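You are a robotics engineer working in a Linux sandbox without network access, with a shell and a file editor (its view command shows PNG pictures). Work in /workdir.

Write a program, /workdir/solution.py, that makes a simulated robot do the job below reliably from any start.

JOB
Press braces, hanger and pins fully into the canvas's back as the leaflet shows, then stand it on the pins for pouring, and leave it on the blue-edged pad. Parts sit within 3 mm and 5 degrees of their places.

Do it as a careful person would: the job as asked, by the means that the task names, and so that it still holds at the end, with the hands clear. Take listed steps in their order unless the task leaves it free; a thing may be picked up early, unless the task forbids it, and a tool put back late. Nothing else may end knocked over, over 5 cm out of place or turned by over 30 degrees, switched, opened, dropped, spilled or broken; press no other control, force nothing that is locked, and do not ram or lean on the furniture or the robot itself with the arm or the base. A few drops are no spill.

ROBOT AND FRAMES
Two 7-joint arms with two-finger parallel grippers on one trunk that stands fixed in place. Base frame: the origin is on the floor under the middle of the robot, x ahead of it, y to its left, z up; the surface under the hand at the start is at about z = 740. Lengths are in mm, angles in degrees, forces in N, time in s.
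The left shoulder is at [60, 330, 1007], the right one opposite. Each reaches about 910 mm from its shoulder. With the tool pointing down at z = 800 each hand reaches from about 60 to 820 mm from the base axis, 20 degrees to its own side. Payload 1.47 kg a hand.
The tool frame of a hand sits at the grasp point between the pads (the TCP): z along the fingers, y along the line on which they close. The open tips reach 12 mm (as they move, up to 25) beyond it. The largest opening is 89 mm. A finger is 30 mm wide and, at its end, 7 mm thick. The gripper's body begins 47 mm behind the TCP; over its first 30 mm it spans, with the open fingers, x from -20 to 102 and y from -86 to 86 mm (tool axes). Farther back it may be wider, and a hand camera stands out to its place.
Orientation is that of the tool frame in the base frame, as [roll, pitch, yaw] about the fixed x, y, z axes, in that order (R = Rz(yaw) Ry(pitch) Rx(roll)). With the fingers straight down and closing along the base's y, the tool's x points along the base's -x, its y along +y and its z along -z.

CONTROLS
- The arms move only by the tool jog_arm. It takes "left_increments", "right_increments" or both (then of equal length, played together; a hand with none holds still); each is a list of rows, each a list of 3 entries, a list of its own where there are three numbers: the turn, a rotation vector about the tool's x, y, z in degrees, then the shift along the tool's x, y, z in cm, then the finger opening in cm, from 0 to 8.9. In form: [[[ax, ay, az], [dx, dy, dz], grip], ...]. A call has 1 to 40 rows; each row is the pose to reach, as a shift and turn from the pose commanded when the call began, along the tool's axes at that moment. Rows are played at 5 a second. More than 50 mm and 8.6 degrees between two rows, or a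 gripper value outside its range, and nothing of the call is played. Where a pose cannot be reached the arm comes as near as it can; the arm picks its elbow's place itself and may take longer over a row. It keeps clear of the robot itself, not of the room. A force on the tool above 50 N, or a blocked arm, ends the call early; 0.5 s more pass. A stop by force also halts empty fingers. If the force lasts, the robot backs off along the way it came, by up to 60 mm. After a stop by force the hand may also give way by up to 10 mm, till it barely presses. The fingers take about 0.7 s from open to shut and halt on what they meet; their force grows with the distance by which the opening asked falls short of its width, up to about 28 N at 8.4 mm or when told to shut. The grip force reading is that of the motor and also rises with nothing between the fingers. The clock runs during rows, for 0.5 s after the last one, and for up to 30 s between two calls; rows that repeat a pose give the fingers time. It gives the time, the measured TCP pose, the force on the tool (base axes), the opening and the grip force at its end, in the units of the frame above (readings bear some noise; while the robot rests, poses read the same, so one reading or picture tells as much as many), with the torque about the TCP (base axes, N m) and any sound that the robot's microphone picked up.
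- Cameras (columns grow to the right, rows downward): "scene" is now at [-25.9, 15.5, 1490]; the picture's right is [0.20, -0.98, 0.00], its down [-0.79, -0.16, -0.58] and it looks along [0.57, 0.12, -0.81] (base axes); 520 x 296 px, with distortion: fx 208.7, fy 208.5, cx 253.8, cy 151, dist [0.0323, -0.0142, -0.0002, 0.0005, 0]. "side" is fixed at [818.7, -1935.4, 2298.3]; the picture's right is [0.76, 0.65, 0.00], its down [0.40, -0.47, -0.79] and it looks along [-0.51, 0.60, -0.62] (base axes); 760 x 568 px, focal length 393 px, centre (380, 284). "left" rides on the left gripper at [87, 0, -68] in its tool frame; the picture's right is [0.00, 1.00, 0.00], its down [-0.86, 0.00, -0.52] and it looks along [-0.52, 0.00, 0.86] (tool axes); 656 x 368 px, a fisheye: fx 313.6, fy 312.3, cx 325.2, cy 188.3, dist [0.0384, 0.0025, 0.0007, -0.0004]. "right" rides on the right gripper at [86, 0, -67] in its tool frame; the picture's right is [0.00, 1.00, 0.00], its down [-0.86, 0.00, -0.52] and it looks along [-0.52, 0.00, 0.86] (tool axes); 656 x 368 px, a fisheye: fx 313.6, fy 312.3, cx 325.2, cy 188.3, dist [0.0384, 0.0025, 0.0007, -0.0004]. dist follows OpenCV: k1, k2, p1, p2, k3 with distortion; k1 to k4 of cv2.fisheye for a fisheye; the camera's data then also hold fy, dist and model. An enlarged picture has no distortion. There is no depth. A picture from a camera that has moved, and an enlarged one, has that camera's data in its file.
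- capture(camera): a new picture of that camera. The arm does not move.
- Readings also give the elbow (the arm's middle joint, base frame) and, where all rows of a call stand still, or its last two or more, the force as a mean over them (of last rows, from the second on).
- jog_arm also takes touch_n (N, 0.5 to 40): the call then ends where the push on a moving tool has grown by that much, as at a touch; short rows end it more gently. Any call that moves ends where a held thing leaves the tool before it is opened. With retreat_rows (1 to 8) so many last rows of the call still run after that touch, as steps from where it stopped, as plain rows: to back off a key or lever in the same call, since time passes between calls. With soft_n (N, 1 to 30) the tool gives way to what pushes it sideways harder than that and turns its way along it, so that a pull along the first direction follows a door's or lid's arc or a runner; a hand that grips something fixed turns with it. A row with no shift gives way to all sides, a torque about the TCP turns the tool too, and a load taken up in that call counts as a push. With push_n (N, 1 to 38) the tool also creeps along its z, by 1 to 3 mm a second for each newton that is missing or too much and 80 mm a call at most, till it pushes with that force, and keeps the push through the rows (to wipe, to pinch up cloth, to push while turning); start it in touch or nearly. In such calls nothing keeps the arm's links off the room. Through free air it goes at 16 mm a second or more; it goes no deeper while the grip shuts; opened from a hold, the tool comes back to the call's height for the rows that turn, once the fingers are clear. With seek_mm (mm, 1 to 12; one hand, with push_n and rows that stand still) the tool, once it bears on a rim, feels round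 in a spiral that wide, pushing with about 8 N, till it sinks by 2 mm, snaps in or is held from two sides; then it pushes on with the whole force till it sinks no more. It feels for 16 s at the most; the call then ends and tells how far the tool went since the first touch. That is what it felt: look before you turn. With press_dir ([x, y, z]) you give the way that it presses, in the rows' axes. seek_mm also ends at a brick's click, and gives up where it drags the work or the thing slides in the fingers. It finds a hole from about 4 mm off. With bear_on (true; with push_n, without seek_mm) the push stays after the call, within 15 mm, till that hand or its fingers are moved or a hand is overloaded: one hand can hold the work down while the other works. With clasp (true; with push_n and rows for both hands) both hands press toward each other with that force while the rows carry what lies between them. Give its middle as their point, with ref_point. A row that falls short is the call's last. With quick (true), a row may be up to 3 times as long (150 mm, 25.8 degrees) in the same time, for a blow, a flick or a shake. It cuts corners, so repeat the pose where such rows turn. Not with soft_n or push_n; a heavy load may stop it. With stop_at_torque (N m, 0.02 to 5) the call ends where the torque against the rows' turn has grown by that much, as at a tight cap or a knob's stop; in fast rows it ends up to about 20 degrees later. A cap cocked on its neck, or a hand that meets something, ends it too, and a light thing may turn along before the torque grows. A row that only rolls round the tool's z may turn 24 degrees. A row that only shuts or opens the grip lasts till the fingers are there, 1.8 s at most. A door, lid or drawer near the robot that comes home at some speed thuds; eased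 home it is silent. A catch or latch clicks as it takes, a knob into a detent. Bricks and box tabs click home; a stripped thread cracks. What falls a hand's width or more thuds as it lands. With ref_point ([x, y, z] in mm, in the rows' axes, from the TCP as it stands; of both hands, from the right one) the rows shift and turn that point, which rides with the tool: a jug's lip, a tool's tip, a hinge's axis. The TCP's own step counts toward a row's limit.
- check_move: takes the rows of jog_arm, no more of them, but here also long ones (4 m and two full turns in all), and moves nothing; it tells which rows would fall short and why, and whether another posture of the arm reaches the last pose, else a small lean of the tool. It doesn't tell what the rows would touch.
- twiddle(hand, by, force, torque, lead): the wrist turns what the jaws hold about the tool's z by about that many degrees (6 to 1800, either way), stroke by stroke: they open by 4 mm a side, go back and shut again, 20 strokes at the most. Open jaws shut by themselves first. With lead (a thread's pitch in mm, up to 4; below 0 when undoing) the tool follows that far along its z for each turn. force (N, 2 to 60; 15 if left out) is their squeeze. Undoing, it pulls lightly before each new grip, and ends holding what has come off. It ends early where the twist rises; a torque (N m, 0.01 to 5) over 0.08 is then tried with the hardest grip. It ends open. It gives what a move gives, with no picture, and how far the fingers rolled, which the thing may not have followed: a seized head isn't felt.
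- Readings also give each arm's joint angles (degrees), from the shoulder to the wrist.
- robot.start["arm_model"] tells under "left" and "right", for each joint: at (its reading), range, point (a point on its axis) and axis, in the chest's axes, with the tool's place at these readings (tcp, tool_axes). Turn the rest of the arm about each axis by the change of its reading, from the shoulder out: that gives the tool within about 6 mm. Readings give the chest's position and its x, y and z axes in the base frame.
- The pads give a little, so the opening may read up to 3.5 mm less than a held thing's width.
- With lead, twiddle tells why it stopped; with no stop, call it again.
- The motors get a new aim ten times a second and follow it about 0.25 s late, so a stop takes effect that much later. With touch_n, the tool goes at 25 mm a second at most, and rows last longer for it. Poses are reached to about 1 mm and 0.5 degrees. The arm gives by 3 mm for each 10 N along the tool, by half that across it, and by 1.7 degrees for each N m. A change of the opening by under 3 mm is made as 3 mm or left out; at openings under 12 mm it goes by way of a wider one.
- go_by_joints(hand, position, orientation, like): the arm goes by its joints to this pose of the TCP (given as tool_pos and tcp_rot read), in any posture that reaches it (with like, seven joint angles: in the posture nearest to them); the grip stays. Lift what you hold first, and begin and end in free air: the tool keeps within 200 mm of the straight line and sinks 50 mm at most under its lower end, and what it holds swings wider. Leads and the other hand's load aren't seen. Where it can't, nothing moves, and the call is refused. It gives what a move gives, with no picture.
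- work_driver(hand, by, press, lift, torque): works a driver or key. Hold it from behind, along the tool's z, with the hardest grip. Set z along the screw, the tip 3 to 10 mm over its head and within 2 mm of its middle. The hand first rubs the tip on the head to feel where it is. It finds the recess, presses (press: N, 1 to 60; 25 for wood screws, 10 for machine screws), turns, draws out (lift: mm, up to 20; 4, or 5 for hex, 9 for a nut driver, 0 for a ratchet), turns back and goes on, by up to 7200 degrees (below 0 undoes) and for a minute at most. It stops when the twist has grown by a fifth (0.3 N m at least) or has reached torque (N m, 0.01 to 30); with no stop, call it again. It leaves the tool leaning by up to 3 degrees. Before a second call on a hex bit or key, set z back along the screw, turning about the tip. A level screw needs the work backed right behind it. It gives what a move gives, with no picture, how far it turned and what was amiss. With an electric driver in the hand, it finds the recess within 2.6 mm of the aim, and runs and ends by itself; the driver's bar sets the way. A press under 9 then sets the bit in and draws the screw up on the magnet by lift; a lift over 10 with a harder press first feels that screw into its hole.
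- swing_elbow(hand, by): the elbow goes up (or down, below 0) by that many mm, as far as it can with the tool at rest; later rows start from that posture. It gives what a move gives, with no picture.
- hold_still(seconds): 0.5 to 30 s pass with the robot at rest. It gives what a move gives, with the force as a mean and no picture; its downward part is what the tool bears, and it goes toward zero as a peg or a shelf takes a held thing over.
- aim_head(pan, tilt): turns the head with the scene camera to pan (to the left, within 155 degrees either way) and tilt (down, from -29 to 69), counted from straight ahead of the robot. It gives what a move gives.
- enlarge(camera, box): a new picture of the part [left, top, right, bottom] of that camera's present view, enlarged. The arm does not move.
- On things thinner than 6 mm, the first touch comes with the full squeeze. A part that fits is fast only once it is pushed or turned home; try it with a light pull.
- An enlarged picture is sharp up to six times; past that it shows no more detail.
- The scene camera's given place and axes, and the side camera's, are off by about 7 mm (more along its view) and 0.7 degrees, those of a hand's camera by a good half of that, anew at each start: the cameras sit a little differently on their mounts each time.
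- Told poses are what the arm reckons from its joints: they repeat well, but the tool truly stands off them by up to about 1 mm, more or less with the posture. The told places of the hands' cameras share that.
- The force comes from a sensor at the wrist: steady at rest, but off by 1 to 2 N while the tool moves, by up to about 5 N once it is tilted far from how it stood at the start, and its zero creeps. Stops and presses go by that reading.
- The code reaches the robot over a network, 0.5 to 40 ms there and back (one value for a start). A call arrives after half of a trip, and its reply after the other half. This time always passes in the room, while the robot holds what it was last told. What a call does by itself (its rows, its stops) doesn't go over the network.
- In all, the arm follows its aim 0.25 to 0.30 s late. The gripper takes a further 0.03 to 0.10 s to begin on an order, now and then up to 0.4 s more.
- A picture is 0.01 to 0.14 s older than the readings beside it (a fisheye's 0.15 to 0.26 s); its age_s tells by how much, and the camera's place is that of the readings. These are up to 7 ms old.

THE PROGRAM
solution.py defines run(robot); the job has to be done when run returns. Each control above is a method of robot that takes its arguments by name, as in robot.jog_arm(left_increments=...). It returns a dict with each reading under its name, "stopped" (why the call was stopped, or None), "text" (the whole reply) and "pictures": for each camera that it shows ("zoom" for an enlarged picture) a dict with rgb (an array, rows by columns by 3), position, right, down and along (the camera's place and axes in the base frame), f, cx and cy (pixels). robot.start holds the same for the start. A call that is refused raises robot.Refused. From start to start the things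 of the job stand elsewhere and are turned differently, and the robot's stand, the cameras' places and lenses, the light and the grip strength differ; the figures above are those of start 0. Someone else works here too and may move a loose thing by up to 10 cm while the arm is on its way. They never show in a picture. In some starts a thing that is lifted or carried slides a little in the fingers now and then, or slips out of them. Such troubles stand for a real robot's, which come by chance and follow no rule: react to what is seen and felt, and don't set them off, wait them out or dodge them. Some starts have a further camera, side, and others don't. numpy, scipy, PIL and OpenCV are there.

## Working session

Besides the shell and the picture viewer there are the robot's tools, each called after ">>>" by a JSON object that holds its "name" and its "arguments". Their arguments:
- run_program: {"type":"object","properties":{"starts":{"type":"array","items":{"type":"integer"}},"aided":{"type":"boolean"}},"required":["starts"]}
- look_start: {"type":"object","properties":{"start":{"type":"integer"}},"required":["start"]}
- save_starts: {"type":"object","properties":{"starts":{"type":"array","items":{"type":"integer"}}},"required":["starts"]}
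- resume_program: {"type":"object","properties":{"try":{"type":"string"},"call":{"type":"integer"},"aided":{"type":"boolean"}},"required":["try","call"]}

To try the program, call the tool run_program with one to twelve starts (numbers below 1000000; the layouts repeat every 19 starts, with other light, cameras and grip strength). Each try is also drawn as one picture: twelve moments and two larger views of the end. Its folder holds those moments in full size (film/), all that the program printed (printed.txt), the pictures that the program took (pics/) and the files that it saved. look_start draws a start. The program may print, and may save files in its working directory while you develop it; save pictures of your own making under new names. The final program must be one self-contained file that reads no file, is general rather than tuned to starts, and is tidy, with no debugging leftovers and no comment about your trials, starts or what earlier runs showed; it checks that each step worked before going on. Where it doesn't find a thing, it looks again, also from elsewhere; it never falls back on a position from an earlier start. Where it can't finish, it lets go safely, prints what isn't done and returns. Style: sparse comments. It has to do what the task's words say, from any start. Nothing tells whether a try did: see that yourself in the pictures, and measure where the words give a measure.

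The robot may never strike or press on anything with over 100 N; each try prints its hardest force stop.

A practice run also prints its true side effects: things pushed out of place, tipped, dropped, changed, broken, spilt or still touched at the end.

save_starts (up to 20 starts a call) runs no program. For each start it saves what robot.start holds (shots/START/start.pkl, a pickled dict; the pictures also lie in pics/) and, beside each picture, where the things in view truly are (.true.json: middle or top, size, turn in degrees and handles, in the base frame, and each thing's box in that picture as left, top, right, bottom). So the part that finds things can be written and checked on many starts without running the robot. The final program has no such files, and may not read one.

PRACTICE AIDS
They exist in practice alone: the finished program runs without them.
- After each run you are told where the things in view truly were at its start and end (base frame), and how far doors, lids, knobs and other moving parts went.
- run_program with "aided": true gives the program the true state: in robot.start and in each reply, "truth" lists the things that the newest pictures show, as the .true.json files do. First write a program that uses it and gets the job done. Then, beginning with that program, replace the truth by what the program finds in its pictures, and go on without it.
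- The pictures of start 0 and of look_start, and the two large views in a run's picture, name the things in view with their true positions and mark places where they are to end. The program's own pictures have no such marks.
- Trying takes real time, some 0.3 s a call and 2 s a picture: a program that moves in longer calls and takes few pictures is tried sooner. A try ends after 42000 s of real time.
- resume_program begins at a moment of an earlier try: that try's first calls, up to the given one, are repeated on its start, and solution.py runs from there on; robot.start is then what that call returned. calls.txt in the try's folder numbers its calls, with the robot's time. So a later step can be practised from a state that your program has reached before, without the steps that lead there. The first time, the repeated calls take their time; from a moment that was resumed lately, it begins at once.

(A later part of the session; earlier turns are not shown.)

```bash
cd /workdir && for s in 74 76 83; do echo "== $s"; grep -E "INJECTED|TROUBLE|in seat|   -> .*(brace)|^pick|^held|^lay |^press|wiggled|drag|^(long|short) brace" runs/050_start$s/log.txt | cut -c1-135 | grep -v "^lay out" | head -42; done
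```

```text
== 74
short brace [(0.87, <[583.1 432.8 768.3] [ -0.    0.4 161.9]>), (0.87, <[583.1 432.8 768.3] [ -0.    0.4 161.9]>), (0.87, <[583.3 432.7
long brace [(0.86, <[600.6 485.9 768.2] [ -0.    0.3 161.9]>), (0.86, <[600.6 485.9 768.2] [ -0.    0.3 161.9]>), (0.86, <[600.6 485.9 
long brace [(0.87, <[600.3 485.9 768.2] [ -0.    0.3 161.9]>), (0.87, <[600.3 485.9 768.2] [ -0.    0.3 161.9]>), (0.86, <[600.3 485.9 
pick <[600.3 485.9 768.2] [  0.   -0.3 -18.1]> <[600.3 486.  768.6] [ -0.   -0.5 -18. ]> 0.92
INJECTED long brace [592.5, 292.5, 808.9] [-179.9, -0.3, -43.3]
TROUBLE fitting the long brace the long brace slipped in the fingers call 194
in seat 0.44
long brace [(0.2, <[550.1 364.8 766.6] [ -0.    0.4 137. ]>), (0.17, <[546.2 444.7 769.6] [ -0.   -0.  161.9]>), (0.15, <[533.4 448.7 7
long brace [(0.0, <[447.2  77.1 765.2] [ 0.   2.9 90.2]>), (0.0, <[545.5 -92.6 767.8] [   0.1    2.4 -178.7]>), (0.0, <[447.7 113.4 767
long brace [(0.14, <[469.2 856.1 768.8] [0.  0.5 0. ]>), (0.12, <[495.9 856.7 767.5] [ 0.  -0.1 -0.2]>), (0.1, <[468.2 855.1 756.8] [-0
long brace [(0.12, <[616.6 -73.  750.8] [  -0.1   -4.  -179.2]>), (0.0, <[ 547.5 -113.6  768.4] [ -0.    1.4 178.3]>), (0.0, <[ 593.5 -
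TROUBLE fitting the long brace the long brace was not found call 258
long brace [(0.3, <[550.5 364.3 767. ] [  0.   -0.2 136.9]>), (0.15, <[533.  448.5 763.8] [  0.    2.5 162.1]>), (0.12, <[546.3 444.5 7
long brace [(0.0, <[447.2  77.1 765.5] [ 0.   2.6 90.2]>), (0.0, <[543.2 -92.2 768.2] [   0.1    3.7 -177.8]>), (0.0, <[447.7 113.1 767
long brace [(0.14, <[494.4 856.9 767.3] [-0.  -0.   0.1]>), (0.12, <[481.9 857.  752.2] [0.  0.2 0.6]>), (0.11, <[481.9 856.8 768.5] [0
long brace [(0.09, <[616.9 -72.  748.6] [  -0.1   -3.4 -179.1]>), (0.0, <[ 548.2 -115.5  768.8] [ 0.  -1.1 -0.6]>), (0.0, <[ 587.4 -114
pick <[550.5 364.3 767. ] [ -0.    0.2 -43.1]> <[550.9 364.4 765.8] [ -0.    0.3 -42.8]> 0.64
TROUBLE fitting the long brace the long brace was missed call 331
in seat 0.44
long brace [(0.29, <[553.8 361.  747.5] [ -0.    2.2 137.6]>), (0.22, <[554.6 368.1 768.4] [  0.   -0.  136.5]>), (0.17, <[547.3 445.8 
long brace [(0.0, <[447.3  76.9 765.4] [ 0.   2.5 90.1]>), (0.0, <[543.3 -89.1 772.7] [   0.     1.9 -179. ]>), (0.0, <[447.6 114.1 767
long brace [(0.12, <[482.  858.2 751.2] [0.  0.4 0.1]>), (0.11, <[495.5 856.7 767.1] [0.  0.5 0.1]>), (0.1, <[482.1 856.3 768.9] [0.  0
long brace [(0.06, <[616.5 -72.5 748.3] [  -0.1   -3.1 -179.6]>), (0.0, <[ 547.6 -114.8  768.1] [  0.    1.2 179.3]>), (0.0, <[ 588.2 -
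pick <[553.8 361.  747.5] [  0.   -2.2 -42.4]> <[553.1 359.9 746.9] [ -0.   -2.2 -42.1]> 0.40
TROUBLE fitting the long brace the long brace is not where it was call 404
long brace [(0.27, <[555.  363.  763.9] [ -0.   -0.3 135.3]>), (0.26, <[551.9 361.3 753.3] [  0.   -2.7 134.3]>), (0.15, <[559.3 441.9 
long brace [(0.27, <[418.2  42.2 773.3] [ 0.  -2.8 87.1]>), (0.0, <[432.4  44.8 770.9] [-0.   0.2 82.1]>), (0.0, <[446.9  47.  764.2] [
long brace [(0.15, <[496.8 856.9 752.8] [-0.  -0.7  0.1]>), (0.11, <[496.3 856.6 768.8] [-0.   0.1 -0.2]>), (0.11, <[467.3 857.3 767.6]
long brace [(0.0, <[ 546.3 -130.4  764.7] [-0.  -0.8  0.6]>), (0.0, <[ 521.7 -129.8  759.6] [0.  0.6 0.4]>), (0.0, <[ 534.1 -130.8  763
TROUBLE fitting the long brace the long brace was not found call 483
TROUBLE fitting the long brace the left hand did not get to its place (out of reach) call 543
INJECTED canvas [501.0, 248.5, 802.9] [-179.8, 0.0, 0.4]
TROUBLE fitting the long brace the left hand did not get to its place (out of reach) call 591
TROUBLE fitting the long brace the left hand did not get to its place (out of reach) call 614
TROUBLE fitting the long brace the left hand did not get to its place (out of reach) call 705
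INJECTED canvas [469.8, -68.9, 787.4] [-179.6, -0.2, -0.1]
TROUBLE fitting the long brace the canvas slipped in the fingers call 795
== 76
short brace [(0.88, <[572.2 456.4 769.2] [ 0.   0.  16.7]>), (0.88, <[572.2 456.4 769.2] [-0.   0.  16.7]>), (0.88, <[572.2 456.4 769.2
long brace [(0.84, <[556.2 510.  768.9] [-0.  -0.1 16.7]>), (0.84, <[556.2 510.  768.9] [-0.  -0.1 16.7]>), (0.84, <[556.2 510.  768.9]
long brace [(0.87, <[556.2 509.9 769. ] [-0.  -0.  16.7]>), (0.87, <[556.2 509.9 769. ] [-0.  -0.  16.7]>), (0.87, <[556.2 509.8 769. ]
pick <[556.2 509.9 769. ] [-0.  -0.  16.7]> <[556.  510.  769.4] [-0.  -0.1 16.7]> 0.89
INJECTED long brace [492.5, 86.5, 809.9] [179.9, 0.0, -84.5]
TROUBLE fitting the long brace the long brace slipped in the fingers call 187
in seat 0.32
long brace [(0.05, <[554.2 379.2 771.2] [-0.  -0.3  0.1]>), (0.01, <[565.8 367.9 743.2] [-0.   1.2 -0.5]>), (0.01, <[542.1 367.8 742.8]
long brace [(0.42, <[484.4 166.4 762.3] [ 0.  -2.9 95.2]>), (0.41, <[484.5 165.8 761.7] [-0.  -3.1 95.2]>), (0.03, <[485.1 157.9 760.6]
long brace [(0.01, <[432.5 906.7 751.7] [-0.  -0.5  0.3]>), (0.01, <[431.7 907.4 768.6] [0.  0.2 0.6]>), (0.01, <[447.5 907.2 769.3] [0
long brace [(0.09, <[498.1 -92.3 765.7] [ -0.    0.6 173.3]>), (0.09, <[502.3 -17.6 760.7] [0.  1.  0.7]>), (0.07, <[499.5 -14.3 753.1]
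pick <[484.4 166.4 762.3] [ -0.    2.9 -84.8]> <[484.3 165.8 762. ] [ -0.    3.1 -84.8]> 0.88
held <[-80.4   0.1  17.2] [179.9   0.3  -0. ]> 0.92
lay 1.50 [0.06 0.02 0.  ]
press left 0 long brace [28.  0.  0.] 1.53
short brace [(0.82, <[572.2 456.4 769.2] [ 0.   0.1 16.7]>), (0.82, <[572.2 456.4 769.2] [-0.   0.1 16.7]>), (0.82, <[572.2 456.4 769.2
pick <[572.2 456.4 769.2] [ 0.   0.1 16.7]> <[572.5 456.6 770.1] [ 0.   0.1 16.7]> 0.92
TROUBLE fitting the short brace the short brace slipped in the fingers call 318
in seat 0.44
short brace [(0.83, <[552.8 457.  769.2] [ 0.  -0.  14.4]>), (0.81, <[552.8 457.  769.3] [ 0.  -0.  14.4]>), (0.81, <[552.8 457.  769.3
pick <[552.8 457.  769.2] [ 0.  -0.  14.4]> <[553.7 457.  769.8] [ 0.  -0.  14.4]> 0.86
INJECTED short brace [526.7, 425.7, 808.7] [-180.0, 0.0, 12.6]
TROUBLE fitting the short brace the short brace slipped in the fingers call 352
short brace [(0.85, <[484.4 379.  747.9] [-0.  -0.7  4.4]>), (0.85, <[484.4 379.  747.9] [-0.  -0.7  4.4]>), (0.57, <[485.6 379.1 747.9
pick <[484.4 379.  747.9] [-0.  -0.7  4.4]> <[485.5 379.7 749.3] [-0.  -0.7  4.3]> 0.89
held <[-60.4  -0.2  16.3] [180.   -0.1   0.2]> 0.85
lay 11.81 [ 0.08 -0.03  0.01]
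wiggled 4.72 [ 0.01  0.21 -0.03]
held <[-60.6  -0.2  16.6] [180.    0.    0.2]> 0.60
TROUBLE fitting the short brace the short brace has shifted in the fingers call 395
in seat 0.44
short brace [(0.82, <[483.8 379.1 748. ] [-0.  -0.8  3.9]>), (0.81, <[483.8 379.  747.9] [ 0.  -0.8  3.9]>), (0.81, <[483.8 379.  747.9
pick <[483.8 379.1 748. ] [   0.     0.8 -176.1]> <[484.2 379.7 750.6] [   0.     0.6 -176.3]> 0.90
held <[-41.5   0.3  10.7] [179.7 -11.4  -0.3]> 0.93
lay 10.53 [ 0.05  0.01 -0.02]
wiggled 5.27 [ 0.1  -0.1   0.06]
held <[-41.4   0.2  10.8] [179.6 -11.5  -0.1]> 0.88
lay 4.54 [ 0.09 -0.01 -0.01]
wiggled 4.07 [ 0.09 -0.11  0.04]
press left 0 short brace [0. 0. 0.] 5.14
press left 0 short brace [ 0. 90.  0.] 1.95
press left 0 short brace [ -0. -90.   0.] 2.13
== 83
short brace [(0.86, <[635.9 234.  768.7] [ 0.  -0.2  2.6]>), (0.86, <[635.9 234.  768.7] [ 0.  -0.2  2.6]>), (0.2, <[646.3 232.4 768.1]
long brace [(0.87, <[633.7 290.2 768.8] [-0.   0.2  2.5]>), (0.87, <[633.7 290.2 768.8] [-0.   0.2  2.5]>), (0.11, <[638.9 290.  761.3]
long brace [(0.88, <[633.6 290.1 768.8] [-0.   0.2  2.5]>), (0.88, <[633.6 290.1 768.8] [-0.   0.2  2.5]>), (0.26, <[657.9 176.9 771.4]
pick <[633.6 290.1 768.8] [-0.   0.2  2.5]> <[633.4 290.6 769.5] [-0.  -0.   2.5]> 0.93
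INJECTED long brace [660.8, 181.7, 808.5] [-179.9, 0.0, -20.7]
TROUBLE fitting the long brace the long brace slipped in the fingers call 195
in seat 0.38
long brace [(0.56, <[597.2 233.3 773.7] [-0.   1.9  2.5]>), (0.56, <[597.1 233.2 772.9] [0.  2.1 2.4]>), (0.38, <[578.3 208.3 773.4] [ 
long brace [(0.0, <[ 701.1 -245.4  757.8] [ -0.   -0.7 179.5]>), (0.0, <[687.2 -13.1 770.1] [-0.   0.3 81.9]>), (0.0, <[ 688.1 -245.5  
long brace [(0.03, <[546.4 706.4 765.8] [ 0.  -1.4 -0.3]>), (0.02, <[532.1 705.9 767.2] [ 0.  -0.8 -0.1]>), (0.02, <[518.8 707.4 764. ]
long brace [(0.26, <[ 658.6 -238.1  771.1] [0.  3.5 0.9]>), (0.18, <[ 653.7 -239.5  771. ] [ 0.  -1.3 -1. ]>), (0.06, <[ 644.9 -229.9  
pick <[597.2 233.3 773.7] [-0.   1.9  2.5]> <[598.  233.  772.4] [-0.   1.6  2.7]> 0.93
held <[-81.9  -0.4  17.2] [-179.9    0.8    0.1]> 0.95
lay 2.16 [-0.03 -0.06  0.01]
press left 0 long brace [28.  0.  0.] -2.57
TROUBLE fitting the long brace the long brace did not snap home call 326
long brace [(0.02, <[602.3 179.9 735. ] [ -0.   -0.  177.2]>), (0.0, <[576.  190.1 755.7] [  0.   -1.  176.7]>), (0.0, <[586.5 189.3 75
long brace [(0.33, <[578.1 181.4 761. ] [ -0.    0.7 176.8]>), (0.33, <[578.1 181.4 761. ] [ -0.    0.7 176.8]>), (0.24, <[584.2 -56.1 
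long brace [(0.05, <[546.3 706.5 766.7] [ 0.  -0.9 -0.2]>), (0.04, <[516.3 707.4 754.4] [ 0.  -1.3 -1. ]>), (0.04, <[534.3 705.5 767.5]
long brace [(0.28, <[ 658.8 -238.6  771.7] [0.  3.9 1. ]>), (0.15, <[ 654.1 -239.6  771.3] [ 0.  -0.7 -0.7]>), (0.07, <[ 666.2 -231.5  
pick <[578.1 181.4 761. ] [ 0.  -0.7 -3.2]> <[577.3 182.6 760.3] [ 0.  -0.6 -3.4]> 0.36
TROUBLE fitting the long brace the long brace is not where it was call 397
in seat 0.73
press left 0 long brace [28.  0.  0.] -2.57
TROUBLE fitting the long brace the long brace did not snap home call 435
INJECTED canvas [464.6, -106.7, 816.6] [179.3, -0.2, -90.3]
TROUBLE fitting the long brace the canvas slipped in the fingers call 452
in seat 0.70
press left 0 long brace [28.  0.  0.] -2.47
TROUBLE fitting the long brace the long brace did not snap home call 492
long brace [(0.03, <[601.8 179.5 733. ] [ -0.    0.  177.2]>), (0.0, <[576.1 189.3 753.7] [ -0.   -0.5 177.1]>), (0.0, <[586.9 190.2 75
long brace [(0.32, <[578.1 181.3 761.5] [ -0.    0.6 176.8]>), (0.31, <[582.8 -85.9 754.8] [-0.   1.3 89.3]>), (0.28, <[578.6 180.9 762
long brace [(0.06, <[517.  705.7 756.2] [ 0.  -1.1 -0.7]>), (0.03, <[546.6 705.7 767. ] [ 0.  -1.2 -0.1]>), (0.02, <[533.9 705.8 754.4]
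long brace [(0.1, <[ 657.2 -230.9  765.3] [  0.    0.3 179.5]>), (0.0, <[ 622.4 -265.7  772.4] [ -0.   -0.  179.6]>), (0.0, <[ 595.4 -2
pick <[578.1 181.3 761.5] [ -0.    0.6 176.8]> <[575.6 185.3 762.1] [  0.    0.6 177.1]> 0.62
TROUBLE fitting the long brace the long brace was missed call 567
in seat 0.71
press left 0 long brace [28.  0.  0.] -2.67
TROUBLE fitting the long brace the long brace did not snap home call 606
long brace [(0.0, <[575.6 189.2 748.8] [  0.    0.3 179.1]>), (0.0, <[579.2 189.2 749. ] [  0.    0.4 179.1]>), (0.0, <[575.7 189.2 748
long brace [(0.62, <[575.3 188.8 749.2] [ -0.   -0.1 179.1]>), (0.62, <[575.3 188.8 749.2] [ -0.   -0.1 179.1]>), (0.39, <[577.  184.1 
long brace [(0.04, <[547.6 706.3 770.2] [-0.   0.  -0.3]>), (0.03, <[517.  704.  757.8] [ 0.  -1.1 -0.5]>), (0.03, <[533.3 703.9 757.9]
```

```bash
cd /workdir && python3 - <<'EOF'
import cv2,numpy as np
ims=[]
for s in (74,76,83):
    im=cv2.imread('runs/050_start%d/film.png'%s)
    ims.append(cv2.resize(im[680:920,100:540],None,fx=1.4,fy=1.4,interpolation=cv2.INTER_CUBIC))
ims.append(np.zeros_like(ims[0]))
cv2.imwrite('dev/a.png',np.vstack([np.hstack(ims[:2]),np.hstack(ims[2:])]))
EOF
```

```text
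(no output)
```

View /workdir/dev/a.png

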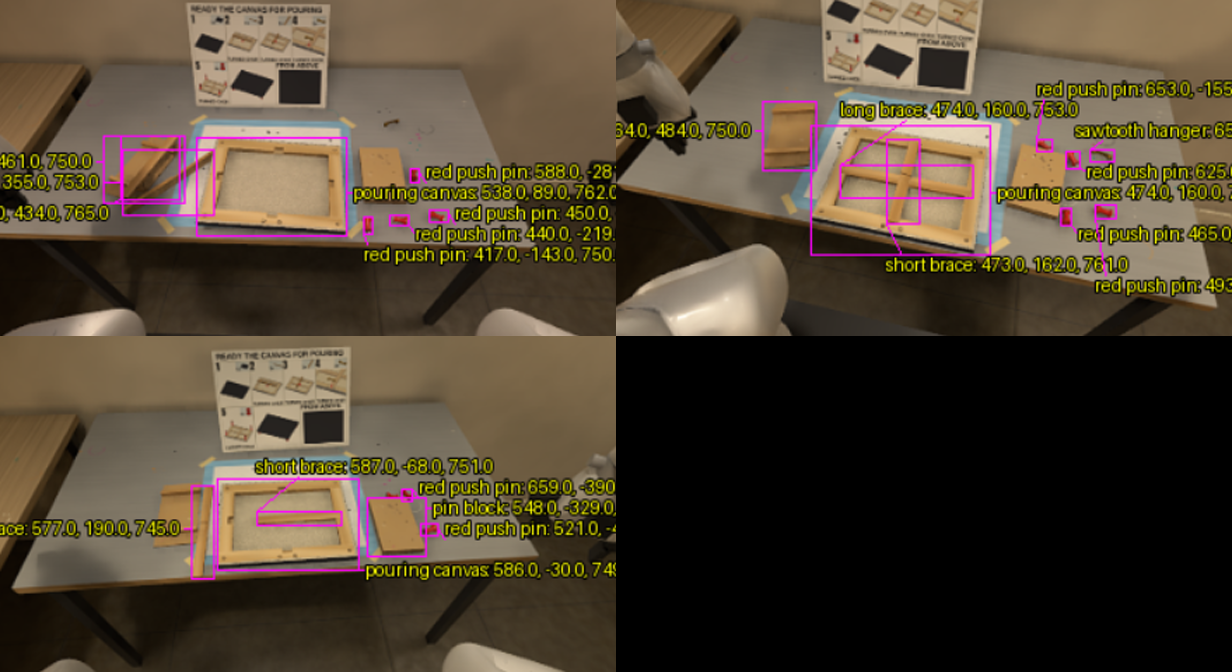

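```bash
cd /workdir; ls; wc -l src/*.py; ls runs | tail -15
```

```text
__pycache__
dev
pics
runs
shots
solution.py
src
start0
   118 src/a_base.py
    59 src/b_picture.py
   457 src/c_arm.py
   152 src/d_outline.py
   188 src/e_sight.py
   131 src/e_sight_pin.py
   235 src/f_bench.py
    95 src/g_canvas.py
   164 src/g_press.py
    93 src/h_brace.py
   181 src/i_hanger.py
   289 src/j_pins.py
   207 src/k_flip.py
    51 src/l_run.py
  2420 total
049_start70
049_start71
049_start72
050_start73
050_start74
050_start75
050_start76
050_start77
050_start78
050_start79
050_start80
050_start81
050_start82
050_start83
050_start84
```

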